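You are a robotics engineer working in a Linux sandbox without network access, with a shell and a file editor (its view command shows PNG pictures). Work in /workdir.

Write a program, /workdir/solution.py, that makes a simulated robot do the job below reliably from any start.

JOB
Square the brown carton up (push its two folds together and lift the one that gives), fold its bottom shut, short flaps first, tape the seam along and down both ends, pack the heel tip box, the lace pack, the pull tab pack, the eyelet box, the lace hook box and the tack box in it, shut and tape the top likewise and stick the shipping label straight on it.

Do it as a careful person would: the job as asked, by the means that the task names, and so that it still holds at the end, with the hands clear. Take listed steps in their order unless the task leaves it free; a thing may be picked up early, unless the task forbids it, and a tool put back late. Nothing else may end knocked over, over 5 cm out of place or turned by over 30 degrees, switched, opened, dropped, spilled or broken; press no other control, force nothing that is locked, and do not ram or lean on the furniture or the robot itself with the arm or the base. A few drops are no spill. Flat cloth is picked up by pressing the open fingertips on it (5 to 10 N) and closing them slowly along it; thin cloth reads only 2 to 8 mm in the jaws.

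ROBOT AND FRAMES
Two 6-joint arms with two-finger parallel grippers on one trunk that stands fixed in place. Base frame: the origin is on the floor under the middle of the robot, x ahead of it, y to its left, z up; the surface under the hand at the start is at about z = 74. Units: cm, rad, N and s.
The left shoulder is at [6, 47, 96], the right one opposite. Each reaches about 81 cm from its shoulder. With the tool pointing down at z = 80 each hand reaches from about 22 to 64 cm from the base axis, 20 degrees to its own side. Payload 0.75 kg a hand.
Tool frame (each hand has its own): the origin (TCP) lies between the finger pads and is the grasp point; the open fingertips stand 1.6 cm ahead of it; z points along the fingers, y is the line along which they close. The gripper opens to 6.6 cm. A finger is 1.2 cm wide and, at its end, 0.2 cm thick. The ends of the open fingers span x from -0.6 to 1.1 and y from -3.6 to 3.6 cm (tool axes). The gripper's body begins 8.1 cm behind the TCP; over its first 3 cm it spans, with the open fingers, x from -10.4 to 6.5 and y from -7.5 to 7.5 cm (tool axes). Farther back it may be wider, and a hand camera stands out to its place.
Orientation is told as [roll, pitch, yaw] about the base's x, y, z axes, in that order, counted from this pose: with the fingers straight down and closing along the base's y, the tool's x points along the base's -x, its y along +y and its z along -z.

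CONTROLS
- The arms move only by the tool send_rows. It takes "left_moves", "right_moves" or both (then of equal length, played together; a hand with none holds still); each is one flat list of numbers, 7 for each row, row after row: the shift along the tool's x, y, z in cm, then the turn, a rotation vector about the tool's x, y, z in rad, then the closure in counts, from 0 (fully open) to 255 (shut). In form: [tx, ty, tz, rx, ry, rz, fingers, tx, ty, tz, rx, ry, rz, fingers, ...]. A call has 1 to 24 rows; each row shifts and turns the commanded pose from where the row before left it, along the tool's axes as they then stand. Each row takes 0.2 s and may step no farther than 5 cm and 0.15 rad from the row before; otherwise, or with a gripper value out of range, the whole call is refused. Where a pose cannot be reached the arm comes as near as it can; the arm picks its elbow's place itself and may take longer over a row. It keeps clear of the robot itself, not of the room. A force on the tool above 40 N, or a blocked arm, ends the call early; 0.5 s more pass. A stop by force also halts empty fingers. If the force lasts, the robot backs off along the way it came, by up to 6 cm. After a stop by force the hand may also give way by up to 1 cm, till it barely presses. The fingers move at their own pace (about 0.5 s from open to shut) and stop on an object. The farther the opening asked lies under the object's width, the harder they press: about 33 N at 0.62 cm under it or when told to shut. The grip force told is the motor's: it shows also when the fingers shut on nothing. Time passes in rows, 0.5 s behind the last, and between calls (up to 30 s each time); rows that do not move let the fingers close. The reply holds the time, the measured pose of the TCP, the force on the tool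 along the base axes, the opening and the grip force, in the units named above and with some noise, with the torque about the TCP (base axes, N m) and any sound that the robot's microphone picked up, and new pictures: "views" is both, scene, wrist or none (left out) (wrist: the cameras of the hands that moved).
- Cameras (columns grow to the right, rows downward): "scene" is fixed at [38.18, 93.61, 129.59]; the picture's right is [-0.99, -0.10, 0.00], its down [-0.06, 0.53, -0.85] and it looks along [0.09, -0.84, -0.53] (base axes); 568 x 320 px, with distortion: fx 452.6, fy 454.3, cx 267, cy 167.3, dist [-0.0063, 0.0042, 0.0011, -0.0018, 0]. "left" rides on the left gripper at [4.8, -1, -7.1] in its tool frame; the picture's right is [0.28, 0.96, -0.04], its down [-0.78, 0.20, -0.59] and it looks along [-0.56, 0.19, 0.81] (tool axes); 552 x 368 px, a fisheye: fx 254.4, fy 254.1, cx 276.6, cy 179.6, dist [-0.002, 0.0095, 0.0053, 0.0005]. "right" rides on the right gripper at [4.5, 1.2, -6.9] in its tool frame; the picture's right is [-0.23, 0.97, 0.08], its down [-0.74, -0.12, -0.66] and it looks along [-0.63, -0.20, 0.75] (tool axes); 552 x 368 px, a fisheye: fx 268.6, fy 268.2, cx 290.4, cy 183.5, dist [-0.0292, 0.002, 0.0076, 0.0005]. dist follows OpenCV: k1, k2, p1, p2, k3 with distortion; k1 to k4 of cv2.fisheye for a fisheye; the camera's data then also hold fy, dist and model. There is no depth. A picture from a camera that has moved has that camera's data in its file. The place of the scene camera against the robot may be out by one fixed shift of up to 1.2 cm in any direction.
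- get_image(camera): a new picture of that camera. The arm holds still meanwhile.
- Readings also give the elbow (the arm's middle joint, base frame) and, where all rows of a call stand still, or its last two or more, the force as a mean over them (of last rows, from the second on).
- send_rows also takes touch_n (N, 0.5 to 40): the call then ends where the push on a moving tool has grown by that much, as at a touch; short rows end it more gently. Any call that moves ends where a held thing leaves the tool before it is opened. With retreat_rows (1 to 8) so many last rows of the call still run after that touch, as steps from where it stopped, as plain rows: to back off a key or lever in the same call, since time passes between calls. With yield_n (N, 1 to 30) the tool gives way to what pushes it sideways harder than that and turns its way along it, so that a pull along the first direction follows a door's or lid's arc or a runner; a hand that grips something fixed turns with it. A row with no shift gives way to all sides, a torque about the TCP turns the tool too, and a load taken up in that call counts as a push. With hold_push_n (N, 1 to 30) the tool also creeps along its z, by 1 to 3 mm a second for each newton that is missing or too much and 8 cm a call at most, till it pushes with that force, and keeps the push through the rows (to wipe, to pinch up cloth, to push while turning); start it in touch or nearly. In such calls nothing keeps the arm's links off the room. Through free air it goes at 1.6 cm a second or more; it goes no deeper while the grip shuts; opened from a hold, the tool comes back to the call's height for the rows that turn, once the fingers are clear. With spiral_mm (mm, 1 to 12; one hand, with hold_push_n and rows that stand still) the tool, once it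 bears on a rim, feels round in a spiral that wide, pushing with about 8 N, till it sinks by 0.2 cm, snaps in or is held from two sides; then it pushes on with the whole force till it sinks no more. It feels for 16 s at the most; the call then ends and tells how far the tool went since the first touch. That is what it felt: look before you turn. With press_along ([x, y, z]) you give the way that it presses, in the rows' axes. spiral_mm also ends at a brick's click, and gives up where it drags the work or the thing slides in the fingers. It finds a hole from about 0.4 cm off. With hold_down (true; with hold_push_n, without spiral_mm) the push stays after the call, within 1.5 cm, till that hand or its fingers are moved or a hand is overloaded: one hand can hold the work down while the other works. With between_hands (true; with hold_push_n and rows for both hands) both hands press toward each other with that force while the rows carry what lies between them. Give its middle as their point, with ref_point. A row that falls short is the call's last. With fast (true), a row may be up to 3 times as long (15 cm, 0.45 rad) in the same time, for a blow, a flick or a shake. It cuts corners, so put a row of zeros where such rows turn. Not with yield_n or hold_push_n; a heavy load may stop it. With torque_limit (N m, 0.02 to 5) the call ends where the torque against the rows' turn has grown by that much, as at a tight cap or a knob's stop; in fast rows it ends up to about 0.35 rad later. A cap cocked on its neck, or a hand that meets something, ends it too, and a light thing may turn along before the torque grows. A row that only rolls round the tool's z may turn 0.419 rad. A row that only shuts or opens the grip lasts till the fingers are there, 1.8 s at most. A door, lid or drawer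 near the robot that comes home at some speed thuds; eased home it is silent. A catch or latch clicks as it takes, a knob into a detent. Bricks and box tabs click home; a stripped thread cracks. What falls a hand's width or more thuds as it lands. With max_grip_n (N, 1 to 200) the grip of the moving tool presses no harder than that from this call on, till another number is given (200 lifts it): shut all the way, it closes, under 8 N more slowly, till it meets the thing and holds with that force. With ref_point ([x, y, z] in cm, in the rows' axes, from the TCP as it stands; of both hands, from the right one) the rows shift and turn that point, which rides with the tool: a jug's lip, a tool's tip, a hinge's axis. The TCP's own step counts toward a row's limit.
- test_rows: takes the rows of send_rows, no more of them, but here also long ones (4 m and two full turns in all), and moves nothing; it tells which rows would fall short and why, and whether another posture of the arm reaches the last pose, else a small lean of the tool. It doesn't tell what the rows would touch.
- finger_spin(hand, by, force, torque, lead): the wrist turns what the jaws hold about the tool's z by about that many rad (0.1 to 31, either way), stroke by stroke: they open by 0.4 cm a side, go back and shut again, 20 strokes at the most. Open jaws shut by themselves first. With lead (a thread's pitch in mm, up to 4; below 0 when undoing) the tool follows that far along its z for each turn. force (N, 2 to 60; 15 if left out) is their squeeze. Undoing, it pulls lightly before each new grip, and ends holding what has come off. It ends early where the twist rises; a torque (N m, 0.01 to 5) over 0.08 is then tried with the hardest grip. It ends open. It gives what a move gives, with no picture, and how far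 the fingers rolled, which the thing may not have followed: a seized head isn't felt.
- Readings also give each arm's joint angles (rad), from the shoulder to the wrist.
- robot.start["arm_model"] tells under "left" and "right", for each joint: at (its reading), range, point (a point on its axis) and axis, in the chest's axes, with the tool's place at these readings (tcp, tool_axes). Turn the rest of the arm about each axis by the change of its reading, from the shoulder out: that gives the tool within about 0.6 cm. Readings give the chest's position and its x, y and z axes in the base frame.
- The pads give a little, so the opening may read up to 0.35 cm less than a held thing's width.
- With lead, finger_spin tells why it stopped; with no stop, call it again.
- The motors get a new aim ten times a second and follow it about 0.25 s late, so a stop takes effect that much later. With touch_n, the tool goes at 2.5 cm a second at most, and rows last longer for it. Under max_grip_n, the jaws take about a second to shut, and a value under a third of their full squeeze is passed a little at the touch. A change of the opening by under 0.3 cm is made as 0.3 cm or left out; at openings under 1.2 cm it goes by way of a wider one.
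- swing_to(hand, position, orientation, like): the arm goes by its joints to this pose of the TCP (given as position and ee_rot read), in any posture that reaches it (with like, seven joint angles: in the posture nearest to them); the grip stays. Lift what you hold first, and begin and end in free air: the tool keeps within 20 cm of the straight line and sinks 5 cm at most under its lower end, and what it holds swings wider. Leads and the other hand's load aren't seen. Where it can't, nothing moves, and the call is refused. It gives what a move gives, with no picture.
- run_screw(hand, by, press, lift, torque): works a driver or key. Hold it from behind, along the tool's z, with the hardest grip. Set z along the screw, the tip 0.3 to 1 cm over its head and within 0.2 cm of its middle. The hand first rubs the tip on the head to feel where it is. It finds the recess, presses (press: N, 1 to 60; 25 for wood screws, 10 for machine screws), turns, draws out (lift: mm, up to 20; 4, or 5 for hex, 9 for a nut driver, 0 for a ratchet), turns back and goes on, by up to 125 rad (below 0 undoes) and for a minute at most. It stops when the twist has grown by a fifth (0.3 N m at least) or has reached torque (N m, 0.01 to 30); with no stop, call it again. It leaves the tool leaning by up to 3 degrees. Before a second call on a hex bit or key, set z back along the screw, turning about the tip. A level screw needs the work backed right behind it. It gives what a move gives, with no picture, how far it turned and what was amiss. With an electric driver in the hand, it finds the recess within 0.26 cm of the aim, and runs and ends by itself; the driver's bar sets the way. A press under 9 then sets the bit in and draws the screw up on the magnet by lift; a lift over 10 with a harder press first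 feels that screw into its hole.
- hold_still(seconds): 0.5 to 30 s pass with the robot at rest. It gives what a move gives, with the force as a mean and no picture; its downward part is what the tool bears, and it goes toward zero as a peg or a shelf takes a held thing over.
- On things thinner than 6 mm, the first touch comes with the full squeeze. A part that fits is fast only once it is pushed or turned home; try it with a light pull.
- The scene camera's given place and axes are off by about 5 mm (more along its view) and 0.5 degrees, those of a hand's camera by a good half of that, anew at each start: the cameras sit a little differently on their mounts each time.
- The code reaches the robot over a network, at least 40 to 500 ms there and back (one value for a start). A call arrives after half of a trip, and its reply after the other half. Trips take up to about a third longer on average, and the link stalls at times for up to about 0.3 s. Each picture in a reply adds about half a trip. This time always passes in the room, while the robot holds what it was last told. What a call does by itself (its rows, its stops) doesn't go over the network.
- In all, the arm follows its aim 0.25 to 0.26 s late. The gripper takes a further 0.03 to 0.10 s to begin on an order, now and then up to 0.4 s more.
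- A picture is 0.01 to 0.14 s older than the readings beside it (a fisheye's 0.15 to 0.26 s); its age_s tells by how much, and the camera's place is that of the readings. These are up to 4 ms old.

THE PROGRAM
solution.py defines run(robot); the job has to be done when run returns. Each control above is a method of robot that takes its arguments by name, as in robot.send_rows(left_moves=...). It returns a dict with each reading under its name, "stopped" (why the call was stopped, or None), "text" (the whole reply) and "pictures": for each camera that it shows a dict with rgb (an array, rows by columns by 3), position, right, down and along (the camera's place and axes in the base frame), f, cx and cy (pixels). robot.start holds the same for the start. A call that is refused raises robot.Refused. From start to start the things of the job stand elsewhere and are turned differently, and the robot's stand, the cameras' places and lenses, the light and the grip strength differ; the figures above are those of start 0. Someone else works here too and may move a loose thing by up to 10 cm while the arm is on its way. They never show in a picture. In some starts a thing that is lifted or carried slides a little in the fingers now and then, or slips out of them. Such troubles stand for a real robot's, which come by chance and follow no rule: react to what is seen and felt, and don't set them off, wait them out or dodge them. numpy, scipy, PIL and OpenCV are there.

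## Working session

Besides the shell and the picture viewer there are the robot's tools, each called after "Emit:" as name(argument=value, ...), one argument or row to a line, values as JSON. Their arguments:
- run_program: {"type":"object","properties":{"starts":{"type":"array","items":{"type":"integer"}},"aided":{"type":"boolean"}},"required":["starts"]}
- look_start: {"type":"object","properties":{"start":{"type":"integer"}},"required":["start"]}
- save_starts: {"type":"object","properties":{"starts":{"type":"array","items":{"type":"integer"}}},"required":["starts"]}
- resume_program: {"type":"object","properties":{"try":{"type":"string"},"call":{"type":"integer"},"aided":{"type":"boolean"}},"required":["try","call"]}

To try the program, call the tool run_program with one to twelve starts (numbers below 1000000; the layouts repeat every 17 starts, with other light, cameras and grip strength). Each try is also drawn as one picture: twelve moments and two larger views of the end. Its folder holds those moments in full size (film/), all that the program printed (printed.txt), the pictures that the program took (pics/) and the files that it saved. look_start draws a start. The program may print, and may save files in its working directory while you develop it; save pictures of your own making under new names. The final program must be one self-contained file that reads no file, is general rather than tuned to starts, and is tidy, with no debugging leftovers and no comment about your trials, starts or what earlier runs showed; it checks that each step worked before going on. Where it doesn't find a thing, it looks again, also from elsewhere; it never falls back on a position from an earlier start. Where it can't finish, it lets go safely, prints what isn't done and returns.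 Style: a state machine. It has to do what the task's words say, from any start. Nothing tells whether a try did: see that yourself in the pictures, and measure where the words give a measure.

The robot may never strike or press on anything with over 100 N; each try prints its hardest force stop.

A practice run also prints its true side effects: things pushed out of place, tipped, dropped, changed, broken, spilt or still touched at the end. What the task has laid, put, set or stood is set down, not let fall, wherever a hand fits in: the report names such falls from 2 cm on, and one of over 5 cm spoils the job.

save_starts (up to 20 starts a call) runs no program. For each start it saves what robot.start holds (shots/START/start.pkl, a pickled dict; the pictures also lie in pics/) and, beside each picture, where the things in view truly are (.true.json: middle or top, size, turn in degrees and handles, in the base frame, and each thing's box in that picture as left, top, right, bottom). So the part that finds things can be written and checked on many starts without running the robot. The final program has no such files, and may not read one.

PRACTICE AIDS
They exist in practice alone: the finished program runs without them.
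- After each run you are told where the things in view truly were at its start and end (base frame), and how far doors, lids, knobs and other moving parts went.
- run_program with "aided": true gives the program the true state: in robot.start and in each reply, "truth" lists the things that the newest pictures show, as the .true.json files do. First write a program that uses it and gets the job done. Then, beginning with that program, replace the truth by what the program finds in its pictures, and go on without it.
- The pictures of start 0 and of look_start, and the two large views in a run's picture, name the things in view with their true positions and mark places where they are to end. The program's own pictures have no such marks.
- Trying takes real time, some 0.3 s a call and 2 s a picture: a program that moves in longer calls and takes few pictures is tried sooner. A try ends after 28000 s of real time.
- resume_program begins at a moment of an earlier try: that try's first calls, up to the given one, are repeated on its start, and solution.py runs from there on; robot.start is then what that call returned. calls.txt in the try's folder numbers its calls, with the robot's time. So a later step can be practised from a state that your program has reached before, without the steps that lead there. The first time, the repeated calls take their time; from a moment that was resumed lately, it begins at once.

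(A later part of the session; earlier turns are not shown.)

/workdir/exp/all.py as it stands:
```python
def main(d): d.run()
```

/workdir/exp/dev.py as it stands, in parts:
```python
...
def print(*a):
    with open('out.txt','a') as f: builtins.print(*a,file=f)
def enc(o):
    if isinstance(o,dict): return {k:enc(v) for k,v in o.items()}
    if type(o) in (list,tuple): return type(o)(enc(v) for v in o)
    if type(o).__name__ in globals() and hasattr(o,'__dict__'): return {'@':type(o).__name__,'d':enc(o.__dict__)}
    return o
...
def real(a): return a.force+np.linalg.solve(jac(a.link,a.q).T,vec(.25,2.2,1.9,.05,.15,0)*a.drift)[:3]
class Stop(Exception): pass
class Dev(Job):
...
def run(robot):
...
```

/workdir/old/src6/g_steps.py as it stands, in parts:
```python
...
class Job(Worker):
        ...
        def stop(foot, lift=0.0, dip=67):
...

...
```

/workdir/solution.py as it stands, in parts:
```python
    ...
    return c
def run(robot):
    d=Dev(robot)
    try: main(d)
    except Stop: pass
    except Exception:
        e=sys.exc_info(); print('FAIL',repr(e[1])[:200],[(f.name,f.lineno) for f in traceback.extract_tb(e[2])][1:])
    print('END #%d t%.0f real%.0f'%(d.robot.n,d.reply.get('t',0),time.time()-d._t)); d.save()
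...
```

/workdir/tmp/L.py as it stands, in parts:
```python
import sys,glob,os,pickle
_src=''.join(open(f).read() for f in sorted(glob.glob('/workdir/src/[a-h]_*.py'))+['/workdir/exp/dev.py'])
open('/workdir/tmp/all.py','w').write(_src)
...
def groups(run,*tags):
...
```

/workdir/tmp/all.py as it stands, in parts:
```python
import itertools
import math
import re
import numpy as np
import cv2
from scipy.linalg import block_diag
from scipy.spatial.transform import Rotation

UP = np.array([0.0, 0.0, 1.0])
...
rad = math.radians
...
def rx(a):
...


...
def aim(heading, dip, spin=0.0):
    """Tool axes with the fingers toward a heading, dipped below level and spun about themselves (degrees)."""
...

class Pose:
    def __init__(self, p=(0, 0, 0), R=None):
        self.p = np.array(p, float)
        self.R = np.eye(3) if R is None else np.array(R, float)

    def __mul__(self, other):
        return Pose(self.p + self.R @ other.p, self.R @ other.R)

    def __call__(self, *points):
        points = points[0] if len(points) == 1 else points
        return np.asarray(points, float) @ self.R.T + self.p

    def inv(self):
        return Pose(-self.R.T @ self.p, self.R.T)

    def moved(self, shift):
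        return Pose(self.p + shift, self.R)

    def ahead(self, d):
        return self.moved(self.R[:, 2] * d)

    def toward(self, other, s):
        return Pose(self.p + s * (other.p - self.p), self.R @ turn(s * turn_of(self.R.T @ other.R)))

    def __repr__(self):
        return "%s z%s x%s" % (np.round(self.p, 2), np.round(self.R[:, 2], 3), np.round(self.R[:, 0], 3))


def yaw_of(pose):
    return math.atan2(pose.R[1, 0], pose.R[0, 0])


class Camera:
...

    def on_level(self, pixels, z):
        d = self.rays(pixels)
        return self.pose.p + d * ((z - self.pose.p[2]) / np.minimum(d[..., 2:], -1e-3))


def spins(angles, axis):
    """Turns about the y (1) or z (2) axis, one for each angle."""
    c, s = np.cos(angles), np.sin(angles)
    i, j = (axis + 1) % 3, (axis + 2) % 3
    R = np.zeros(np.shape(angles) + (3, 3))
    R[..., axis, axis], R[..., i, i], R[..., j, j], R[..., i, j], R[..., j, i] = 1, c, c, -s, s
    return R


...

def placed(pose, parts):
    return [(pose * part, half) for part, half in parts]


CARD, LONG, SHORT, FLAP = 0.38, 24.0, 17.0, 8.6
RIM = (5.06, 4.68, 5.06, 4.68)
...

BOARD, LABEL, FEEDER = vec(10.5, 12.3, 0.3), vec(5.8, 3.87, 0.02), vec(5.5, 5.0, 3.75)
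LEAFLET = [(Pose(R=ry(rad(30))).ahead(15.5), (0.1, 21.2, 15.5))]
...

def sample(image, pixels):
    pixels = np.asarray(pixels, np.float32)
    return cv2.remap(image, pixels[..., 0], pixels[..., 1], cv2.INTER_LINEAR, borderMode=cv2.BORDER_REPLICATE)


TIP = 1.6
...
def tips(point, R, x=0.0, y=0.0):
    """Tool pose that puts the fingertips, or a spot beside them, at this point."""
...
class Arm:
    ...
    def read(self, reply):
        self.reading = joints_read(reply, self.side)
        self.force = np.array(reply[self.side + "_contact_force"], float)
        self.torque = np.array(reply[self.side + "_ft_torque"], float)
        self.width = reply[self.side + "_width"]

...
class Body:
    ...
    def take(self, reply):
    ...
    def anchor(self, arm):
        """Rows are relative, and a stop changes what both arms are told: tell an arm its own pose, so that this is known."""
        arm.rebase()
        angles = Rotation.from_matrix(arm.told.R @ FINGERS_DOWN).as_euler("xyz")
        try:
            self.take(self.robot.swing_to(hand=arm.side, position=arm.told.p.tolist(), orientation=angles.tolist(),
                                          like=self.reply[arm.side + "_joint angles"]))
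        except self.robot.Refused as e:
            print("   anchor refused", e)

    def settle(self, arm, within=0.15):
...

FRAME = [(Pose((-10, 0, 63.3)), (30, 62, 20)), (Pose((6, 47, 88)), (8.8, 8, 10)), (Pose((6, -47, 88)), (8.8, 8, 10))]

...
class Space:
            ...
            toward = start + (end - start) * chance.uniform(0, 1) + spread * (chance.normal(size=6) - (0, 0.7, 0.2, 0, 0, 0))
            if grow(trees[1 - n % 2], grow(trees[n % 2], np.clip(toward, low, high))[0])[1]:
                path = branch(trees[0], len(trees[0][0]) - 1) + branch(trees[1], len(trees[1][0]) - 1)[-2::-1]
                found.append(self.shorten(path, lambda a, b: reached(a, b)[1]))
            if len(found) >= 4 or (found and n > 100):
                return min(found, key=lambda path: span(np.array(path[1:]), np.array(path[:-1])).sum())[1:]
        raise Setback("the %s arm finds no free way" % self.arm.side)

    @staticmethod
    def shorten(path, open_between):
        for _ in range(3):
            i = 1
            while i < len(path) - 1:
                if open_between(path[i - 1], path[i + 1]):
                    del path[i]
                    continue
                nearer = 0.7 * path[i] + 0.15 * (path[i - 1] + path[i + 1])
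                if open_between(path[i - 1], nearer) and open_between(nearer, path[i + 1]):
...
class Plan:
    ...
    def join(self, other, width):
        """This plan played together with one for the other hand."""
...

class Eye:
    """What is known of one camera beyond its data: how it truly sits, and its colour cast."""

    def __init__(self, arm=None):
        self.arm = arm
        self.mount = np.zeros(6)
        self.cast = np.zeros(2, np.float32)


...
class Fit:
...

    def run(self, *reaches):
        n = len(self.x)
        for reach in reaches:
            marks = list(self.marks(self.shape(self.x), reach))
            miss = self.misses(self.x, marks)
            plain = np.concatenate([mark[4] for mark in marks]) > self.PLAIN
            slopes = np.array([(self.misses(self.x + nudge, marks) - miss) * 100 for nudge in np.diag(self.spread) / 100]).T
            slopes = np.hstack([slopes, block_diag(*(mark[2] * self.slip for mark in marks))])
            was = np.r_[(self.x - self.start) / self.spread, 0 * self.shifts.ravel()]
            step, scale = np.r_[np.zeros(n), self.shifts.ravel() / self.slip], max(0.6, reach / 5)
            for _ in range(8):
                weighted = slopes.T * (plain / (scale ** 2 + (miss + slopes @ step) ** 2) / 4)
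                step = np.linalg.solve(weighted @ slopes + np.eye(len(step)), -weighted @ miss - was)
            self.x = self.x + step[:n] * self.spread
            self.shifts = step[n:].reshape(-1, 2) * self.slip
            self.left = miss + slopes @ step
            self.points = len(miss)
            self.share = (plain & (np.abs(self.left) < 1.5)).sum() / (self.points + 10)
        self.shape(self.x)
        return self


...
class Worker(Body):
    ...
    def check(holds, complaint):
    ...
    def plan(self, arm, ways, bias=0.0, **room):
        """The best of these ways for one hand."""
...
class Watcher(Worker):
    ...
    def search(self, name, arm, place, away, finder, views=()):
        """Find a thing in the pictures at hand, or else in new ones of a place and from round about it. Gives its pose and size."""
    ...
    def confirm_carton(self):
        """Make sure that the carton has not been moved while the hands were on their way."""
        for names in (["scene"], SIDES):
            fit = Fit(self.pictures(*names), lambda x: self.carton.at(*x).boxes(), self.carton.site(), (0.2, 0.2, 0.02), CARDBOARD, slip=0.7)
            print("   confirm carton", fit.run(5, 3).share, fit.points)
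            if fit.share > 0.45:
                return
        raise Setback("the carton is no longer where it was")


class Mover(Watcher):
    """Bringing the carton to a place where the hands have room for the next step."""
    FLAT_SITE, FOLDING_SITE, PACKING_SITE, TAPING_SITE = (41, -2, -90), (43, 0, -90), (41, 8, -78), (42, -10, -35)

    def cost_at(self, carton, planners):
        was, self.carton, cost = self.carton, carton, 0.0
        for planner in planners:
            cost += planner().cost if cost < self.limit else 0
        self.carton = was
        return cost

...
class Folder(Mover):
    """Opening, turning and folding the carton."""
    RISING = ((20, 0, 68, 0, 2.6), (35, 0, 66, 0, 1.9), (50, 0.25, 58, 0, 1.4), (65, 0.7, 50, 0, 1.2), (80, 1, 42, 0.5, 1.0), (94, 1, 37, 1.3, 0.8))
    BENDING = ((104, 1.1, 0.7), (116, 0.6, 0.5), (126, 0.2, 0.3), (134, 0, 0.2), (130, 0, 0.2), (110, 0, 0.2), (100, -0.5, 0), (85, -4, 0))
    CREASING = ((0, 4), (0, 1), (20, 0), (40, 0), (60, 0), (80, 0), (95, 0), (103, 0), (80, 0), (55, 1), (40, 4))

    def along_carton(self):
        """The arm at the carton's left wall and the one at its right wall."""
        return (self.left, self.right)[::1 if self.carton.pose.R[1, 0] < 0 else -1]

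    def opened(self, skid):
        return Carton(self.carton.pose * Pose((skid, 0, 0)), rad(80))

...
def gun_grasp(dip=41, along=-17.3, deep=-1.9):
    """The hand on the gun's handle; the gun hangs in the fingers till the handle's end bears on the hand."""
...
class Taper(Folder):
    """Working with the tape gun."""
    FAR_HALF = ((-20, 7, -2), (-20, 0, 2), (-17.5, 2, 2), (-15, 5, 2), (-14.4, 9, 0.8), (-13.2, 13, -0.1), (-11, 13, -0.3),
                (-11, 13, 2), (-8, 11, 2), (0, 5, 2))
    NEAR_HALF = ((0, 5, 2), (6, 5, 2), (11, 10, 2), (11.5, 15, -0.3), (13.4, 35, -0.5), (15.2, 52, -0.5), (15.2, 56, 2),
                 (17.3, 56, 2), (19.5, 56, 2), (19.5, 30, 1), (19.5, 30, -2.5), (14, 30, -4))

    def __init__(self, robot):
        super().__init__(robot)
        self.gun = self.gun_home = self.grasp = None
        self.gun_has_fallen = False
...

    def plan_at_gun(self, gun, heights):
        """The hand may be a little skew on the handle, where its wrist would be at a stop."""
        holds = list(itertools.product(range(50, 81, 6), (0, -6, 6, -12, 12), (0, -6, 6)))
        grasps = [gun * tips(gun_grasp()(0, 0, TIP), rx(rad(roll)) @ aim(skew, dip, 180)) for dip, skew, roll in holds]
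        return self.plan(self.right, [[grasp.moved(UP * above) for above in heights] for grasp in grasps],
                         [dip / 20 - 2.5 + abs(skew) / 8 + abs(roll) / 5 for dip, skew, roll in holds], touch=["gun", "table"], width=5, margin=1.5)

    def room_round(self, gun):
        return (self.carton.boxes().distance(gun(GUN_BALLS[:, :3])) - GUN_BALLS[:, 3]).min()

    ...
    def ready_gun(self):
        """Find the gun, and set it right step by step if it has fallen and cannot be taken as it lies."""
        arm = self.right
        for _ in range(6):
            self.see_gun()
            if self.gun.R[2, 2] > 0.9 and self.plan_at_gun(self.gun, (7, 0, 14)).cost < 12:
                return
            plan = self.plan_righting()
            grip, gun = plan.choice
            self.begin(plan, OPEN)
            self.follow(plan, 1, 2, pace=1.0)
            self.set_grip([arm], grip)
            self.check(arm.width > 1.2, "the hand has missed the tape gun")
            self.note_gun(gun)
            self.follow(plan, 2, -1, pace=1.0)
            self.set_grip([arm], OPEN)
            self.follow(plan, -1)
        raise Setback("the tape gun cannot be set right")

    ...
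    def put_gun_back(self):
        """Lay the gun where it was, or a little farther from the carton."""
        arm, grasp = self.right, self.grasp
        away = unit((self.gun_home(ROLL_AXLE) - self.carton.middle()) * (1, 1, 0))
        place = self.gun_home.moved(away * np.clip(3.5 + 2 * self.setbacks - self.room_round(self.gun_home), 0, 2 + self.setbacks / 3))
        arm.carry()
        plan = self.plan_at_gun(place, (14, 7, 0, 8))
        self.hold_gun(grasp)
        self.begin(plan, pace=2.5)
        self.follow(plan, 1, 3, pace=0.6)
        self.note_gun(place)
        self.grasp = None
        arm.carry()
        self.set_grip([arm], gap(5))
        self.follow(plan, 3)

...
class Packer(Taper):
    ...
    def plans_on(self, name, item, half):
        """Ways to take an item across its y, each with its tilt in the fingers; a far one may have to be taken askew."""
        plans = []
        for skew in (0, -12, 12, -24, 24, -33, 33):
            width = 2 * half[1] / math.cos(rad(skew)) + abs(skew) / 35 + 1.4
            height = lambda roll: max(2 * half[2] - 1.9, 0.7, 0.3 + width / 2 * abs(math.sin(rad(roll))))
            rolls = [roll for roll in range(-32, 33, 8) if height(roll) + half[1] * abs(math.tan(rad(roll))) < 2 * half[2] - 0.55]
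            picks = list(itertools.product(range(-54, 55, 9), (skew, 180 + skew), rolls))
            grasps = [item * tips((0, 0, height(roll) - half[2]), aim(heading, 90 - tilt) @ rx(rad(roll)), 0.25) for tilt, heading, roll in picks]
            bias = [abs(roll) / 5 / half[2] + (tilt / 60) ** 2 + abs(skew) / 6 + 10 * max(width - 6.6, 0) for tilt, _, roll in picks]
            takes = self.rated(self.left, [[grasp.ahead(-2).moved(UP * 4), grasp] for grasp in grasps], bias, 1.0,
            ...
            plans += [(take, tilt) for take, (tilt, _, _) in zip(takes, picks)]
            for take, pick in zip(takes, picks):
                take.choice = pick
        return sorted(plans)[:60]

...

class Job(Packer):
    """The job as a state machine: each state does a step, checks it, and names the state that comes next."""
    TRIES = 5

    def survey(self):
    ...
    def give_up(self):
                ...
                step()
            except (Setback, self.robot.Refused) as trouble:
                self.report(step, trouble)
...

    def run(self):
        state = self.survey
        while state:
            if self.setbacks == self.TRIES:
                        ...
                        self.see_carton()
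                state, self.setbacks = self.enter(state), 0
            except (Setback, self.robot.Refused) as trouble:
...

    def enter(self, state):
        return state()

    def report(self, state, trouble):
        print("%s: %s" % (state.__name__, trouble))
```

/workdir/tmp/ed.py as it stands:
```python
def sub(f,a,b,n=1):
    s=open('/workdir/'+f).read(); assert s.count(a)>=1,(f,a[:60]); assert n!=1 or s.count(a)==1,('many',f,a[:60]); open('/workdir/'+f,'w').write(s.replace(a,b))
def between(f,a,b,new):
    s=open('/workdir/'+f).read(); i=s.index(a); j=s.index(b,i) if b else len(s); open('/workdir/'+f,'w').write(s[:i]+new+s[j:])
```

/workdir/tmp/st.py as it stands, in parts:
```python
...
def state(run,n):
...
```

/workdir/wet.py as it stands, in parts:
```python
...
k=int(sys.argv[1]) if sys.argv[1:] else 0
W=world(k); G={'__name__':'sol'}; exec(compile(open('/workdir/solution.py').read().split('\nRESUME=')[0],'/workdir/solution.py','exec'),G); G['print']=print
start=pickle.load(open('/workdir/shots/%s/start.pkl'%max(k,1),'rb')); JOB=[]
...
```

```bash
cd /workdir && cat > tmp/e1.py <<'E'
from ed import *
a,b,c,d,e,f,g,h=('src/%s.py'%n for n in 'a_base b_model c_motion d_plan e_see f_work g_fold h_job'.split())
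def head(file,title):
    s=open('/workdir/'+file).read().lstrip('\n'); open('/workdir/'+file,'w').write('\n\n# ---- %s ----\n\n'%title+s)
sub(a,'import itertools','''"""Erect a flat carton, shut and tape its bottom, pack it, shut and tape its top, and label it.

The state machine is the class Job at the end. Units are cm, N and s in the base frame; angles are in rad, except for
those in tables of stages and in aim(), which are in degrees.
"""
import itertools''')
sub(a,'import re\n','import re\n\n')
sub(a,'import numpy as np\nimport cv2\n','import cv2\nimport numpy as np\n')
sub(a,'\nUP = np','\n# ---- Geometry, lenses and the arms\' linkage ----\n\nUP = np')
between(a,'\n    def __repr__','\n\ndef yaw_of','')
between(a,'\n    def on_level','\n\ndef spins','')
sub(a,'class Pose:\n','class Pose:\n    """A place and axes; calling it takes points from its frame to the outer one."""\n\n')
head(b,'Shapes of the things and of the hands')
head(c,'Moving the arms')
head(d,'Planning')
head(e,'Finding things in pictures')
head(f,'Working and looking')
head(g,'The steps of the job')
sub(b,'def placed(pose, parts):','def placed(pose, parts):')
sub(b,'CARD, LONG, SHORT, FLAP =','# The carton: its card, its walls and flaps, and how far each crease is from the middle of its wall.\nCARD, LONG, SHORT, FLAP =')
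sub(b,'BOARD, LABEL, FEEDER =','# Half sizes of the other things; balls are (x, y, z, radius).\nBOARD, LABEL, FEEDER =')
s=open('/workdir/'+b).read(); i=s.index('\n\ndef sample('); fn=s[i:]; open('/workdir/'+b,'w').write(s[:i])
sub(e,'\n\nclass Eye:',fn+'\n\nclass Eye:')
sub(c,'''        try:
            self.take(self.robot.swing_to''','''        with contextlib.suppress(self.robot.Refused):
            self.take(self.robot.swing_to''')
sub(c,'''        except self.robot.Refused as e:
            print("   anchor refused", e)
''','')
sub(a,'import itertools','import contextlib\nimport itertools')
sub(c,'''        self.torque = np.array(reply[self.side + "_ft_torque"], float)\n''','')
sub(d,'FRAME = [','# The robot\'s own platform and shoulders.\nFRAME = [')
sub(e,'''            self.left = miss + slopes @ step
            self.points = len(miss)
            self.share = (plain & (np.abs(self.left) < 1.5)).sum() / (self.points + 10)''','''            self.share = (plain & (np.abs(miss + slopes @ step) < 1.5)).sum() / (len(miss) + 10)''')
sub(e,'''    def run(self, *reaches):
''','''    def run(self, *reaches):
        """One round for each reach (pixels) within which edges are sought; share then tells how much of the contour fits."""
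''')
sub(f,'''            print("   confirm carton", fit.run(5, 3).share, fit.points)
            if fit.share > 0.45:''','''            if fit.run(5, 3).share > 0.45:''')
sub(g,'''    FLAT_SITE, FOLDING_SITE''','''    # Where the arms reach best for each kind of work: x, y and yaw.
    FLAT_SITE, FOLDING_SITE''')
sub(g,'''    RISING = ''','''    # Stages as (corner, share of the skid, the stop's dip, depth under the fold, push).
    RISING = ''')
sub(g,'''    BENDING = ''','''    # Stages as (corner, depth under the fold, push).
    BENDING = ''')
sub(g,'''    CREASING = ''','''    # Stages as (fold of a flap, the fingertips' distance from it).
    CREASING = ''')
sub(h,'''    FAR_HALF = ''','''    # Stages as (place along the tape's line, lean, press).
    FAR_HALF = ''')
sub(h,'''    SLOTS = ''','''    # The end and the side of the carton's floor for each item.
    SLOTS = ''')
sub(h,'''            for take, pick in zip(takes, picks):
                take.choice = pick
''','')
sub(h,'\n\nclass Job(','\n\n# ---- The state machine ----\n\nclass Job(')
# approach the handle from behind
between(h,'    def plan_at_gun','    def room_round','''    def plan_at_gun(self, gun, stages=((1.5, 7), (0, 0), (0, 14))):
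        """A way at the gun's handle, by stages (back, above); the hand may be a little skew where its wrist would be at a stop."""
        holds = list(itertools.product(range(50, 81, 6), (0, -6, 6, -12, 12), (0, -6, 6)))
        grasps = [gun * tips(gun_grasp()(0, 0, TIP), rx(rad(roll)) @ aim(skew, dip, 180)) for dip, skew, roll in holds]
        ways = [[grasp.moved(UP * above - gun.R[:, 0] * back) for back, above in stages] for grasp in grasps]
        bias = [dip / 20 - 2.5 + abs(skew) / 8 + abs(roll) / 5 for dip, skew, roll in holds]
        return self.plan(self.right, ways, bias, touch=["gun", "table"], width=5, margin=1.5)

''')
sub(h,'self.plan_at_gun(self.gun, (7, 0, 14))','self.plan_at_gun(self.gun)',0)
sub(h,'self.plan_at_gun(place, (14, 7, 0, 8))','self.plan_at_gun(place, ((0, 14), (0, 7), (0, 0), (1.5, 8)))')
# uniform checks
import re
for file in (f,g,h):
    s=open('/workdir/'+file).read()
    def r(m):
        ind,l,op,rr,msg=m.groups()
        return '%sself.check(%s %s %s, %s)\n'%(ind,l,{'<':'>','>':'<'}[op],rr,msg)
    s,n=re.subn(r'( +)if ((?!not )[^\n<>]*) ([<>]) ([^\n<>]*):\n +raise Setback\((.*)\)\n',r,s); print(file,n)
    open('/workdir/'+file,'w').write(s)
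sub(h,'except (Setback, self.robot.Refused) as trouble:','except Exception as trouble:',0)
sub(h,'''    def run(self):
''','''    def run(self):
        """After a setback the hands let go, the carton is looked at anew, and the same state is tried again."""
''')
sub('exp/dev.py','def enc(o):','Pose.__repr__=lambda self:"%s z%s x%s" % (np.round(self.p, 2), np.round(self.R[:, 2], 3), np.round(self.R[:, 0], 3))\ndef enc(o):')
sub('exp/dev.py','class Stop(Exception)','class Stop(BaseException)')
E
python3 tmp/e1.py; grep -n "self.check(" src/*.py | cut -c1-150 | sed 's/  */ /g' | head -50; grep -n on_level tmp/L.py
```

```text
src/f_work.py 2
src/g_fold.py 0
src/h_job.py 5
src/f_work.py:66: self.check(plan.cost < self.limit, "the hands have no room to work")
src/f_work.py:115: self.check(self.move(ways, pace=pace) or self.halt == self.OUT_OF_REACH, self.halt)
src/f_work.py:120: self.check(again, "the %s arm does not get through" % arm.side)
src/f_work.py:170: self.check(cost.min() < 25, "the %s hand finds no place to look from" % arm.side)
src/f_work.py:207: self.check(sure > needed - 0.07 * self.setbacks and norm(off) < 0.9 + 0.2 * self.setbacks, "the %s is no longer where it was
src/g_fold.py:165: self.check(squeeze() > 1.5, "a hand has slipped off its fold")
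src/h_job.py:96: self.check(arm.width > 1.2, "the hand has missed the tape gun")
src/h_job.py:111: self.check(self.settle(arm), "the hand does not get to the tape gun")
src/h_job.py:113: self.check(1.2 < arm.width < 3, "the hand has missed the tape gun")
src/h_job.py:132: self.check(fit.share > 0.4, "the tape gun is not in the hand as it should be")
src/h_job.py:348: self.check(put.cost < self.limit, "the hand does not reach into the carton")
src/h_job.py:352: self.check(self.settle(arm, within=0.25), "the hand does not get to the " + name)
src/h_job.py:354: self.check(abs(arm.width - 2 * half[1]) < 1.2, "the hand has missed the " + name)
src/h_job.py:406: self.check(left_behind < 0.55, "the hand has missed the shipping label")
src/h_job.py:475: self.check(score > 0.3, "the flat carton is not to be seen")
src/h_job.py:482: self.check(fit.share > 0.7, "the pictures of the flat carton do not agree")
src/h_job.py:512: self.check(self.carton.corner > rad(72), "the carton has not stayed open")
src/h_job.py:519: self.check(self.carton.stands(), "the carton does not stand")
src/h_job.py:525: self.check(abs(self.carton.corner - SQUARE) < rad(4), "the carton is not square")
src/h_job.py:527: self.check(self.carton.upper_folds()[1::2].min() > rad(55), "a short flap has not stayed down")
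src/h_job.py:534: self.check(self.carton.upper_folds()[::2].max() > 0.5, "the long flap has not gone over the short ones")
src/h_job.py:537: self.check(self.carton.upper_folds().min() > rad(35), "a flap has not stayed down")
src/h_job.py:549: self.check(self.carton.upper_folds()[::2].min() > rad(68), "the tape does not hold the flaps")
src/h_job.py:553: self.check(min(shares) > 0.7, "the tape does not run along the seam and down both ends")
src/h_job.py:564: self.check(self.carton.upper_end() == TOP, "the carton does not stand on its bottom")
src/h_job.py:574: self.check(self.see_inside(self.waiting[0]), "the %s is not in the carton" % self.waiting[0])
src/h_job.py:584: self.check(abs(wrap(yaw_of(self.see_label()) - yaw_of(self.carton.pose), SQUARE)) < rad(8), "the label is not straight")
```

```bash
cd /workdir && cat > final.py <<'E'
"""Build the final solution.py from src/: strip debug prints, wrap long lines."""
import ast,glob,io,re,textwrap,tokenize,sys
W=120
s=''.join(open(f).read() for f in sorted(glob.glob('/workdir/src/[a-h]_*.py')))
s=''.join(l for l in s.splitlines(True) if not l.strip().startswith('print("   '))
s=s.replace('''    def enter(self, state):
        return state()

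''','').replace('self.enter(state), 0','state(), 0')
s=s.replace('''    def report(self, state, trouble):''','''    @staticmethod
    def report(state, trouble):''')
s+='''

def run(robot):
    Job(robot).run()
'''
def spots(text):
    """Break candidates of a one-line statement: (index, stack of open bracket indices, penalty)."""
    out,stack,q,lam=[],[],None,[]
    for i,ch in enumerate(text):
        if q:
            if ch==q and text[i-1]!='\\': q=None
        elif ch in '"\'': q=ch
        elif ch in '([{': stack.append(i)
        elif ch in ')]}': stack.pop()
        elif text.startswith('lambda ',i): lam.append(len(stack))
        elif ch==':' and lam and lam[-1]==len(stack): lam.pop()
        elif ch==' ' and stack and not lam:
            rest=text[i+1:]
            intarget=re.search(r'\bfor [\w, ()]*$',text[:i]) and not re.search(r'\bfor [\w, ()]* in [\w, ()]*$',text[:i].rsplit(' for ',1)[-1].join([' for ','']))
            if intarget: continue
            pen=0 if rest.startswith('for ') else 1 if text[i-1]==',' else 1.5 if re.match(r'(if|else|and|or) ',rest) else 4 if re.match(r'[+\-&<>] ',rest) else 7 if re.match(r'[*@/%] ',rest) else None
            if pen is not None: out.append((i,tuple(stack),pen))
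    return out
def layout(text):
    S=spots(text); best=[None]
    def go(start,col,cols,lines,cost):
        if best[0] and cost>=best[0][0]: return
        if col+len(text)-start<=W:
            best[0]=(cost+(3 if len(text)-start<14 else 0),lines+[' '*col+text[start:]]) if not best[0] or cost+(3 if len(text)-start<14 else 0)<best[0][0] else best[0]; return
        if len(lines)>=4: return
        for i,stack,pen in S[::-1]:
            if i<=start or col+i-start>W: continue
            c=dict(cols); c.update({b:col+b-start+1 for b in stack if b>=start})
            go(i+1,c[stack[-1]],c,lines+[' '*col+text[start:i]],cost+12+pen+7*len(stack)+(W-col-i+start)/40+max(c[stack[-1]]-60,0)/5)
    go(0,0,{},[],0)
    return best[0]
def wrapped(text):
    options=[layout(text)]
    m=re.match(r'( *(?:return |[\w., \[\]]+ [+\-&*]?= (?:lambda [\w, =*]*: )?))(.*)$',text) or re.match(r'( *if )(.*)(:)$',text)
    if m:
        o=layout(m[1]+'('+m[2]+')'+(m[3] if m.lastindex>2 else ''))
        if o: options.append((o[0]+3,o[1]))
    options=[o for o in options if o]
    return min(options)[1] if options else None
lines=s.split('\n'); out=[]; first=None; done=0
for t in tokenize.generate_tokens(io.StringIO(s).readline):
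    if t.type in(tokenize.INDENT,tokenize.DEDENT,tokenize.NL,tokenize.COMMENT,tokenize.ENDMARKER): continue
    if first is None: first=t.start[0]-1
    if t.type==tokenize.NEWLINE:
        L=lines[first:t.start[0]]; out+=lines[done:first]; done=t.start[0]; first=None
        if max(map(len,L))>W:
            ind=re.match(' *',L[0])[0]
            if L[0].strip().startswith('"""'):
                body='\n'.join(l.strip() for l in L)[3:-3].strip()
                L=('\n\n'.join(textwrap.fill(p,W,initial_indent=ind+'"""'*(k==0),subsequent_indent=ind) for k,p in enumerate(body.split('\n\n')))).split('\n')+[ind+'"""']
            else:
                new=wrapped((ind+' '.join(l.strip() for l in L)).replace(') .moved',').moved'))
                if new: L=new
                else: print('cannot wrap',L[0][:100])
        out+=L
new='\n'.join(out+lines[done:])
def canon(x):
    t=ast.parse(x)
    for n in ast.walk(t):
        if isinstance(n,ast.Expr) and isinstance(n.value,ast.Constant): n.value.value=' '.join(n.value.value.split())
    return ast.dump(t)
assert canon(new)==canon(s)
open(sys.argv[1] if len(sys.argv)>1 else '/workdir/solution.py','w').write(new)
print(len(new.split('\n')),'lines; longest',max(map(len,new.split('\n'))))
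E
python3 final.py tmp/fin.py; cat src/[a-h]_*.py > tmp/all.py; diff tmp/all.py tmp/fin.py | grep '^>' | sed -n '100,190p' | cut -c3-
```

```text
2518 lines; longest 120
    return Fit(views, shape, np.r_[guess, np.zeros(12 * len(eyes))], spread, CARDBOARD, 1.0,
               0.5).run(45, 30, 15, 6, 3, 3)
        plan = np.prod([plan_view([view], grid, CARDBOARD) + ~view.shows(grid) / 4 for view in views],
                       0) ** (1.5 / len(views))
    return [(*(pose.p - site.p)[:2], wrap(yaw_of(pose) + more - yaw_of(site), math.pi)) for _, pose in guesses
            for more in (-0.25, 0.25)]
        return self.best_together(itertools.product(*(sorted(self.rated(arm, own, **room))[:20]
                                                      for arm, own in ways.items())), room["width"])
            steps = {arm: min((force + arm.force @ way) / 25, give + (arm.pose.p - arm.goal.p) @ way)
                     for arm, way in pushes.items()}
        return {arm: [pose.moved(arm.goal.p - way[here].p) for pose in way[here:last]]
                for arm, way in plan.ways.items()}
        self.travel({arm: arm.link.postures(Pose(arm.link.shoulder * (1, 0.9, 1) + (30, 0, 8), aim(0, 90)))[0]
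                     for arm in arms})
        return [View(self.robot.get_image(camera=name)["pictures"][name], self.eyes[name], self.arms.values())
                for name in names]
        frames = [(line @ rz(roll), away * far) for line in lines for roll in np.arange(10) * math.pi / 5
                  for far in (0.85, 1, 1.25)]
        cost, q = space.rate([[Pose(target - R[:, 2] * d - R @ gaze @ eye, R @ gaze)] for R, d in frames],
                             2 * np.abs(far / away - 1), 4.0)
            chosen.append(q[np.min([np.linalg.norm((q - c) * (2, 2, 2, 1, 1.3, 0.6), axis=1) for c in chosen],
                                   0).argmax()])
        """Find a thing in the pictures at hand, or else in new ones of a place and from round about it. Gives its pose
        and size.
        """
        """Make sure that a thing has not been moved while the hand was on its way to it. Gives how far off it is seen.
        """
        self.check(sure > needed - 0.07 * self.setbacks and norm(off) < 0.9 + 0.2 * self.setbacks,
                   "the %s is no longer where it was" % name)
                views += self.look(*((arm, self.carton.middle(), 36 + swing / 5,
                                      aim(arm.link.sign * (45 + swing), 50 + swing / 2)[:, 2])
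            fit, carton, _ = max(((*fit_carton(views, carton, self.taped, shift), carton is not self.carton)
                                  for shift in shifts for carton in expected),
            fit = Fit(self.pictures(*names), lambda x: self.carton.at(*x).boxes(), self.carton.site(), (0.2, 0.2, 0.02),
                      CARDBOARD, slip=0.7)
        inside = min(cv2.pointPolygonTest(self.outline, (x, y), True)
                     for x, y, _ in boxes.corners()[:4, [0, 1]].reshape(-1, 3))
            return self.plan_each({arm: self.pinches(stages, [self.carton.short_toward(arm)], [0])
                                   for arm in self.arms.values()}, without=["carton"], width=4)
        frames = [Pose((*carton.middle()[:2], self.table + 2 * CARD + above),
                       rz(wrap(yaw_of(carton.pose) + SQUARE, math.pi)))
        ways = {arm: [[frame * tips((x, -arm.link.sign * y, 0), aim(arm.link.sign * heading, 79), 0.25)
                       for frame in frames] for x in (0, -8) for y in (12, 17) for heading in (90, 45)]
                for arm in self.arms.values()}
        return [[carton.crease(k, carton.upper_folds()[k]) * tips((along, 0, FLAP - 3.3 + above), ry(rad(180 + tilt))
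                                                                  @ rz(rad(spin))) for carton, above in stages]
                for k in flaps for along in places for tilt in range(-45, 46, 15) for spin in (0, 180)]
            frame = Pose((*carton.middle()[:2], max(carton.middle()[2] - 1, self.table + 6)),
                         rz(yaw_of(carton.pose) + half_turn))
            return tuple(frame * tips((s * (LONG / 2 + CARD), -s * diagonal * (SHORT / 2 + CARD), 0),
                                      aim(heading, dip, spin), 0.25).moved(rz(rad(heading))[:, 0] * (3.3 - loose))
                         for s, heading in zip((-1, 1), headings))
        ways = [[hands(stages[0], 6, *hold)] + [hands(carton, -0.6, *hold) for carton in stages]
                + [hands(stages[-1], 6, *hold)] for hold in itertools.product((15, 30, 45), (0, 180), (1, -1))]
        """Move the carton, if that serves the steps to come or it has to be given another corner. Tells whether it was
        moved.
        """
        middle, spread = vec(*usual[:2],
                             yaw_of(here.pose) + wrap(rad(usual[2]) - yaw_of(here.pose), math.pi)), vec(10, 12, 0.5)
            if (stray @ stray + 0.7 + len(tried) / 25 > least or len(tried) > 200
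                or np.linalg.norm(tried - stray, axis=1).min() < spacing):
    RISING = ((20, 0, 68, 0, 2.6), (35, 0, 66, 0, 1.9), (50, 0.25, 58, 0, 1.4), (65, 0.7, 50, 0, 1.2),
              (80, 1, 42, 0.5, 1.0), (94, 1, 37, 1.3, 0.8))
    BENDING = ((104, 1.1, 0.7), (116, 0.6, 0.5), (126, 0.2, 0.3), (134, 0, 0.2), (130, 0, 0.2), (110, 0, 0.2),
               (100, -0.5, 0), (85, -4, 0))
        """One hand as a stop at the fold that stays down, and one astride the fold that gives, a finger (1 or -1) so
        deep under it.
        """
        fold = vec(foot + LONG + (SHORT - deep) * c + CARD * s - push, 0,
                   CARD + (SHORT - deep) * s - CARD * c + lifts[1])
            way += [hands(corner, share * skid, deep, push, (0.5 if share else 0, 0), dip)
                    for corner, share, dip, deep, push in rising.T]
            way += [(hands(0, skid - back, lifts=(lift, 0), dip=44)[0], way[-1][1])
                    for back, lift in ((4, 6), (22, 20))]
        ways = {arm: [[self.on_flap(self.carton.short_toward(arm), fold, np.interp(fold, (0, 130), (40, dip)), spin,
                                    off, skew, 5.6) for fold, off in stages] for dip in (65, 75, 85)
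                      for spin in (0, 180) for skew in (0, -12, 12)] for arm in self.arms.values()}
        return [[self.on_flap(k, fold, np.interp(fold, (0, 90), dips), spin, off, skew, along=along)
                 for fold, off in stages] for dips in ((15, 40), (25, 60)) for spin in (0, 90, 180, 270)
                for skew in (-50, -25, 0, 25, 50) for along in places]
            sweep = [(carton.crease(k, rad(fold)).ahead(FLAP / 2), (LONG / 2, CARD / 2, FLAP / 2))
                     for fold in range(0, 91, 15)]
                push = self.plan(self.other(holder), self.pushes(k, self.CREASING, (-7, 7)), touch=["carton"],
                                 without=carton.upper_parts(), width=0, other=hold.angles[holder][-1])
            stages = (((35, 4), (50, 0), (75, 0)) + ((103, 0),) * 8 + self.CREASING[-3:] if ahead
                      else self.CREASING[:1] * 3 + self.CREASING)
        slant = [abs(skew) / 50 + 0.6 * (spin % 180 > 0) for _ in range(2) for spin in (0, 90, 180, 270)
                 for skew in (-50, -25, 0, 25, 50)]
        """Both hands press on the short walls and turn the carton about its long axis, till the end that is to be shut
        next is up.
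            spins = [spin for spin in range(0, 360, 15) if abs(aim(0, 0, spin)[:, 1] @ end) < 0.72
```

```bash
cd /workdir && ls && python3 final.py && wc solution.py && head -60 solution.py
```

```text
calls.py
crop.sh
cv.sh
dry.py
dryall.sh
exp
final.py
go.sh
last.sh
log.sh
mk.sh
old
pics
runs
shots
solution.py
src
start0
tmp
v.sh
wet.py
2518 lines; longest 120
  2517  15840 129428 solution.py
"""Erect a flat carton, shut and tape its bottom, pack it, shut and tape its top, and label it.

The state machine is the class Job at the end. Units are cm, N and s in the base frame; angles are in rad, except for
those in tables of stages and in aim(), which are in degrees.
"""
import contextlib
import itertools
import math
import re

import cv2
import numpy as np
from scipy.linalg import block_diag
from scipy.spatial.transform import Rotation

# ---- Geometry, lenses and the arms' linkage ----

UP = np.array([0.0, 0.0, 1.0])
FINGERS_DOWN = np.diag([-1.0, 1.0, -1.0])
SIDES = ("left", "right")
rad = math.radians


def vec(*a):
    return np.array(a, float)


def unit(v):
    v = np.asarray(v, float)
    return v / (np.linalg.norm(v, axis=-1, keepdims=True) + 1e-12)


def norm(v):
    return float(np.linalg.norm(v))


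def wrap(a, period=2 * math.pi):
    return (a + period / 2) % period - period / 2


def turn(v):
    return cv2.Rodrigues(np.asarray(v, float).reshape(3))[0]


def turn_of(R):
    return Rotation.from_matrix(R).as_rotvec()


def rx(a):
    c, s = math.cos(a), math.sin(a)
    return np.array([[1, 0, 0], [0, c, -s], [0, s, c]])


def ry(a):
    c, s = math.cos(a), math.sin(a)
    return np.array([[c, 0, s], [0, 1, 0], [-s, 0, c]])


def rz(a):
    c, s = math.cos(a), math.sin(a)
```

Emit:
run_program(
  starts=[318,319,320,321,322,323,324,325,326,327,328,329],
  aided=false,
)

```text
start 318: the program ran to its end; ended at 1409 s after 519 calls; force stops 0; side effects: none; picture: runs/106_start318/film.png
truly, at the start (base frame, cm): heel tip box middle [43.1, 27.5, 76.9], turned -12.0 degrees; brown carton inside top [42.6, 1.2, 83.5], turned -94.0 degrees; lace pack middle [34.2, 27.8, 76.4], turned 69.0 degrees; pull tab pack middle [42.8, 36.8, 76.2], turned -8.0 degrees; eyelet box middle [50.9, 26.2, 76.7], turned -104.0 degrees; lace hook box middle [32.5, 39.4, 76.7], turned 96.0 degrees; tack box middle [51.8, 37.4, 76.6], turned -81.0 degrees; shipping label middle [68.3, -42.4, 82.1], turned -87.0 degrees; brown carton back bottom flap middle [36.7, -15.5, 75.8], turned to 0.0 degrees (shut 90.0, open 0.0); brown carton front bottom flap middle [37.7, 1.5, 74.8], turned to 0.0 degrees (shut 90.0, open 0.0); brown carton left bottom flap middle [38.3, 5.0, 75.5], turned to 0.0 degrees (shut 90.0, open 0.0); brown carton right bottom flap middle [36.8, -19.0, 75.1], turned to -0.0 degrees (shut 90.0, open 0.0); brown carton back wall middle [46.0, -16.1, 75.8], turned to 178.0 degrees (shut 90.0, open 0.0); spares board middle [42.8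, 33.2, 74.9], turned 93.0 degrees; brown carton left wall middle [47.3, 4.4, 75.5], turned to 2.0 degrees (shut 90.0, open 0.0); brown carton right wall middle [45.8, -19.6, 75.1], turned to 2.0 degrees (shut 90.0, open 0.0)
truly, at the end (base frame, cm): brown carton middle [45.2, 3.5, 79.9], turned -29.0 degrees; shipping label middle [39.3, -7.2, 85.1], turned -119.0 degrees; red tape gun middle [47.1, -43.4, 77.5], turned 40.0 degrees; spares board middle [42.8, 33.2, 74.9], turned 93.0 degrees; brown carton back wall middle [37.3, -12.0, 79.9], turned to 92.0 degrees (shut 90.0, open 0.0); brown carton back top flap middle [39.4, -8.2, 84.9], turned to 90.2 degrees (shut 90.0, open 0.0); brown carton right top flap middle [48.1, -8.2, 84.5], turned to 90.0 degrees (shut 90.0, open 0.0); brown carton right wall middle [51.9, -10.2, 79.9], turned to 88.0 degrees (shut 90.0, open 0.0); label feeder middle [70.9, -42.3, 78.4], turned -87.0 degrees; brown carton back bottom flap middle [39.4, -8.2, 74.8], turned to 90.0 degrees (shut 90.0, open 0.0)
truly, parts that move: brown carton back bottom flap turns from 90 (shut) to 0 (open) degrees: 0 at the start, 0 to 90.3 on the way, 90 at the end; brown carton front bottom flap turns from 90 (shut) to 0 (open) degrees: 0 at the start, -0.3 to 90.3 on the way, 90 at the end; brown carton left bottom flap turns from 90 (shut) to 0 (open) degrees: 0 at the start, -1.8 to 140.6 on the way, 89.7 at the end; brown carton right bottom flap turns from 90 (shut) to 0 (open) degrees: -0 at the start, -0.2 to 142.2 on the way, 89.7 at the end; brown carton back wall turns from 90 (shut) to 0 (open) degrees: 178 at the start, 48.8 to 178 on the way, 92 at the end; brown carton left wall turns from 90 (shut) to 0 (open) degrees: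 2 at the start, 2 to 93.7 on the way, 88 at the end; brown carton right wall turns from 90 (shut) to 0 (open) degrees: 2 at the start, 2 to 131.2 on the way, 88 at the end; brown carton right top flap turns from 90 (shut) to 0 (open) degrees: -0 at the start, -0 to 123.4 on the way, 90 at the end

start 319: the program ran to its end; ended at 1371 s after 555 calls; force stops 0; side effects: none; picture: runs/106_start319/film.png
truly, at the start (base frame, cm): brown carton middle [45.1, -5.6, 74.0], turned -83.0 degrees; heel tip box middle [63.5, 26.7, 76.2], turned 121.0 degrees; brown carton inside top [40.7, -6.2, 82.7], turned -83.0 degrees; lace pack middle [54.1, 24.4, 75.7], turned -168.0 degrees; pull tab pack middle [66.5, 17.9, 75.5], turned 22.0 degrees; eyelet box middle [53.6, 32.2, 75.9], turned -72.0 degrees; lace hook box middle [63.0, 35.4, 75.9], turned -180.0 degrees; tack box middle [57.0, 17.9, 75.8], turned 57.0 degrees; shipping label middle [70.2, -44.1, 81.3], turned -103.0 degrees; brown carton left bottom flap middle [35.7, -3.3, 74.7], turned to 0.0 degrees (shut 90.0, open 0.0); brown carton front bottom flap middle [35.8, -6.8, 74.0], turned to 0.0 degrees (shut 90.0, open 0.0); brown carton left wall middle [44.6, -2.1, 74.7], turned to 2.0 degrees (shut 90.0, open 0.0); brown carton back bottom flap middle [38.0, -23.6, 75.0], turned to 0.0 degrees (shut 90.0, open 0.0); brown carton back wall middle [47.3, -22.4, 75.0], turned to 178.0 degrees (shut 90.0, open 0.0); brown carton right bottom flap middle [38.8, -27.1, 74.3], turned to -0.0 degrees (shut 90.0, open 0.0); brown carton left top flap middle [53.6, -0.9, 74.7], turned to 0.0 degrees (shut 90.0, open 0.0)
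truly, at the end (base frame, cm): brown carton middle [46.4, -3.8, 79.1], turned -31.0 degrees; shipping label middle [40.3, -14.6, 84.3], turned -124.0 degrees; red tape gun middle [45.1, -45.1, 76.7], turned -12.0 degrees; brown carton back top flap middle [40.1, -15.2, 84.1], turned to 90.1 degrees (shut 90.0, open 0.0); brown carton back wall middle [37.8, -18.9, 79.1], turned to 91.8 degrees (shut 90.0, open 0.0); brown carton right top flap middle [48.8, -15.5, 83.7], turned to 90.0 degrees (shut 90.0, open 0.0); brown carton right wall middle [52.5, -17.7, 79.1], turned to 88.2 degrees (shut 90.0, open 0.0); brown carton back bottom flap middle [40.1, -15.2, 74.0], turned to 90.0 degrees (shut 90.0, open 0.0); brown carton left top flap middle [35.4, -7.1, 83.7], turned to 90.0 degrees (shut 90.0, open 0.0); brown carton front top flap middle [44.2, -7.5, 84.1], turned to 90.2 degrees (shut 90.0, open 0.0); spares board middle [59.0, 25.9, 74.1], turned -164.0 degrees
truly, parts that move: brown carton left bottom flap turns from 90 (shut) to 0 (open) degrees: 0 at the start, 0 to 142.8 on the way, 89.7 at the end; brown carton front bottom flap turns from 90 (shut) to 0 (open) degrees: 0 at the start, -1.3 to 90.3 on the way, 90 at the end; brown carton left wall turns from 90 (shut) to 0 (open) degrees: 2 at the start, 2 to 95.1 on the way, 88.2 at the end; brown carton back bottom flap turns from 90 (shut) to 0 (open) degrees: 0 at the start, -0.1 to 90.3 on the way, 90 at the end; brown carton back wall turns from 90 (shut) to 0 (open) degrees: 178 at the start, 47.5 to 178 on the way, 91.8 at the end; brown carton right bottom flap turns from 90 (shut) to 0 (open) degrees: -0 at the start, -1.4 to 143.7 on the way, 89.7 at the end; brown carton left top flap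 turns from 90 (shut) to 0 (open) degrees: 0 at the start, 0 to 116.6 on the way, 90 at the end; brown carton right wall turns from 90 (shut) to 0 (open) degrees: 2 at the start, 2 to 132.5 on the way, 88.2 at the end

start 320: the program ran to its end; ended at 1206 s after 484 calls; force stops 3, the hardest at 40 N; side effects: none; picture: runs/106_start320/film.png
truly, at the start (base frame, cm): brown carton middle [49.0, 7.5, 75.2], turned -95.0 degrees; heel tip box middle [72.4, 39.5, 77.3], turned 10.0 degrees; brown carton inside top [44.6, 7.9, 83.8], turned -95.0 degrees; lace pack middle [62.4, 37.3, 76.9], turned 5.0 degrees; pull tab pack middle [71.8, 31.0, 76.7], turned 82.0 degrees; eyelet box middle [73.1, 47.6, 77.1], turned 158.0 degrees; lace hook box middle [64.3, 47.5, 77.1], turned 70.0 degrees; tack box middle [64.3, 30.8, 77.0], turned -91.0 degrees; shipping label middle [74.9, -35.8, 82.5], turned -98.0 degrees; brown carton back bottom flap middle [38.1, -8.6, 76.1], turned to 0.0 degrees (shut 90.0, open 0.0); brown carton right bottom flap middle [38.2, -12.1, 75.5], turned to -0.0 degrees (shut 90.0, open 0.0); brown carton front bottom flap middle [39.7, 8.4, 75.2], turned to 0.0 degrees (shut 90.0, open 0.0); brown carton left bottom flap middle [40.4, 11.8, 75.8], turned to 0.0 degrees (shut 90.0, open 0.0); brown carton back wall middle [47.5, -9.4, 76.1], turned to 178.0 degrees (shut 90.0, open 0.0); brown carton left wall middle [49.3, 11.0, 75.8], turned to 2.0 degrees (shut 90.0, open 0.0); brown carton back top flap middle [56.8, -10.3, 76.1], turned to 0.0 degrees (shut 90.0, open 0.0)
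truly, at the end (base frame, cm): brown carton middle [49.7, -14.2, 80.2], turned -92.0 degrees; pull tab pack middle [45.0, -6.5, 76.8], turned -96.0 degrees; shipping label middle [74.9, -35.8, 82.5], turned -98.0 degrees; brown carton right top flap middle [40.8, -21.7, 85.1], turned to 87.3 degrees (shut 90.0, open 0.0); brown carton right wall middle [40.6, -26.0, 80.2], turned to 90.1 degrees (shut 90.0, open 0.0); red tape gun middle [50.1, -31.7, 77.9], turned -19.0 degrees; brown carton back top flap middle [35.8, -13.6, 87.9], turned to 52.4 degrees (shut 90.0, open 0.0); brown carton front top flap middle [49.6, -14.2, 89.6], turned to 1.3 degrees (shut 90.0, open 0.0); brown carton back wall middle [32.4, -13.5, 80.2], turned to 89.9 degrees (shut 90.0, open 0.0); brown carton back bottom flap middle [36.7, -13.6, 75.2], turned to 90.0 degrees (shut 90.0, open 0.0); brown carton left top flap middle [41.3, -6.0, 85.1], turned to 87.6 degrees (shut 90.0, open 0.0); brown carton front bottom flap middle [45.4, -14.0, 75.2], turned to 90.0 degrees (shut 90.0, open 0.0); spares board middle [68.0, 39.7, 75.3], turned -178.0 degrees
truly, parts that move: brown carton back bottom flap turns from 90 (shut) to 0 (open) degrees: 0 at the start, 0 to 90.3 on the way, 90 at the end; brown carton right bottom flap turns from 90 (shut) to 0 (open) degrees: -0 at the start, -1.1 to 136 on the way, 89.7 at the end; brown carton front bottom flap turns from 90 (shut) to 0 (open) degrees: 0 at the start, 0 to 90.3 on the way, 90 at the end; brown carton left bottom flap turns from 90 (shut) to 0 (open) degrees: 0 at the start, -1 to 149.7 on the way, 89.7 at the end; brown carton back wall turns from 90 (shut) to 0 (open) degrees: 178 at the start, 48.1 to 178 on the way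, 89.9 at the end; brown carton left wall turns from 90 (shut) to 0 (open) degrees: 2 at the start, 2 to 131.9 on the way, 90.1 at the end; brown carton back top flap turns from 90 (shut) to 0 (open) degrees: 0 at the start, -0.4 to 90.8 on the way, 52.4 at the end; brown carton right wall turns from 90 (shut) to 0 (open) degrees: 2 at the start, 2 to 90.4 on the way, 90.1 at the end
turn: the hands have no room to work
pack: the hands have no room to work
pack: the hands have no room to work
pack: the hands have no room to work
shut_long_flaps: the hands have no room to work
shut_long_flaps: the hands have no room to work
shut_long_flaps: the hands have no room to work
shut_long_flaps: the hands have no room to work
shut_long_flaps: the hands have no room to work
Not done: shutting and taping the top, sticking the label on straight

start 321: the program ran to its end; ended at 1291 s after 528 calls; force stops 0; side effects: none; picture: runs/106_start321/film.png
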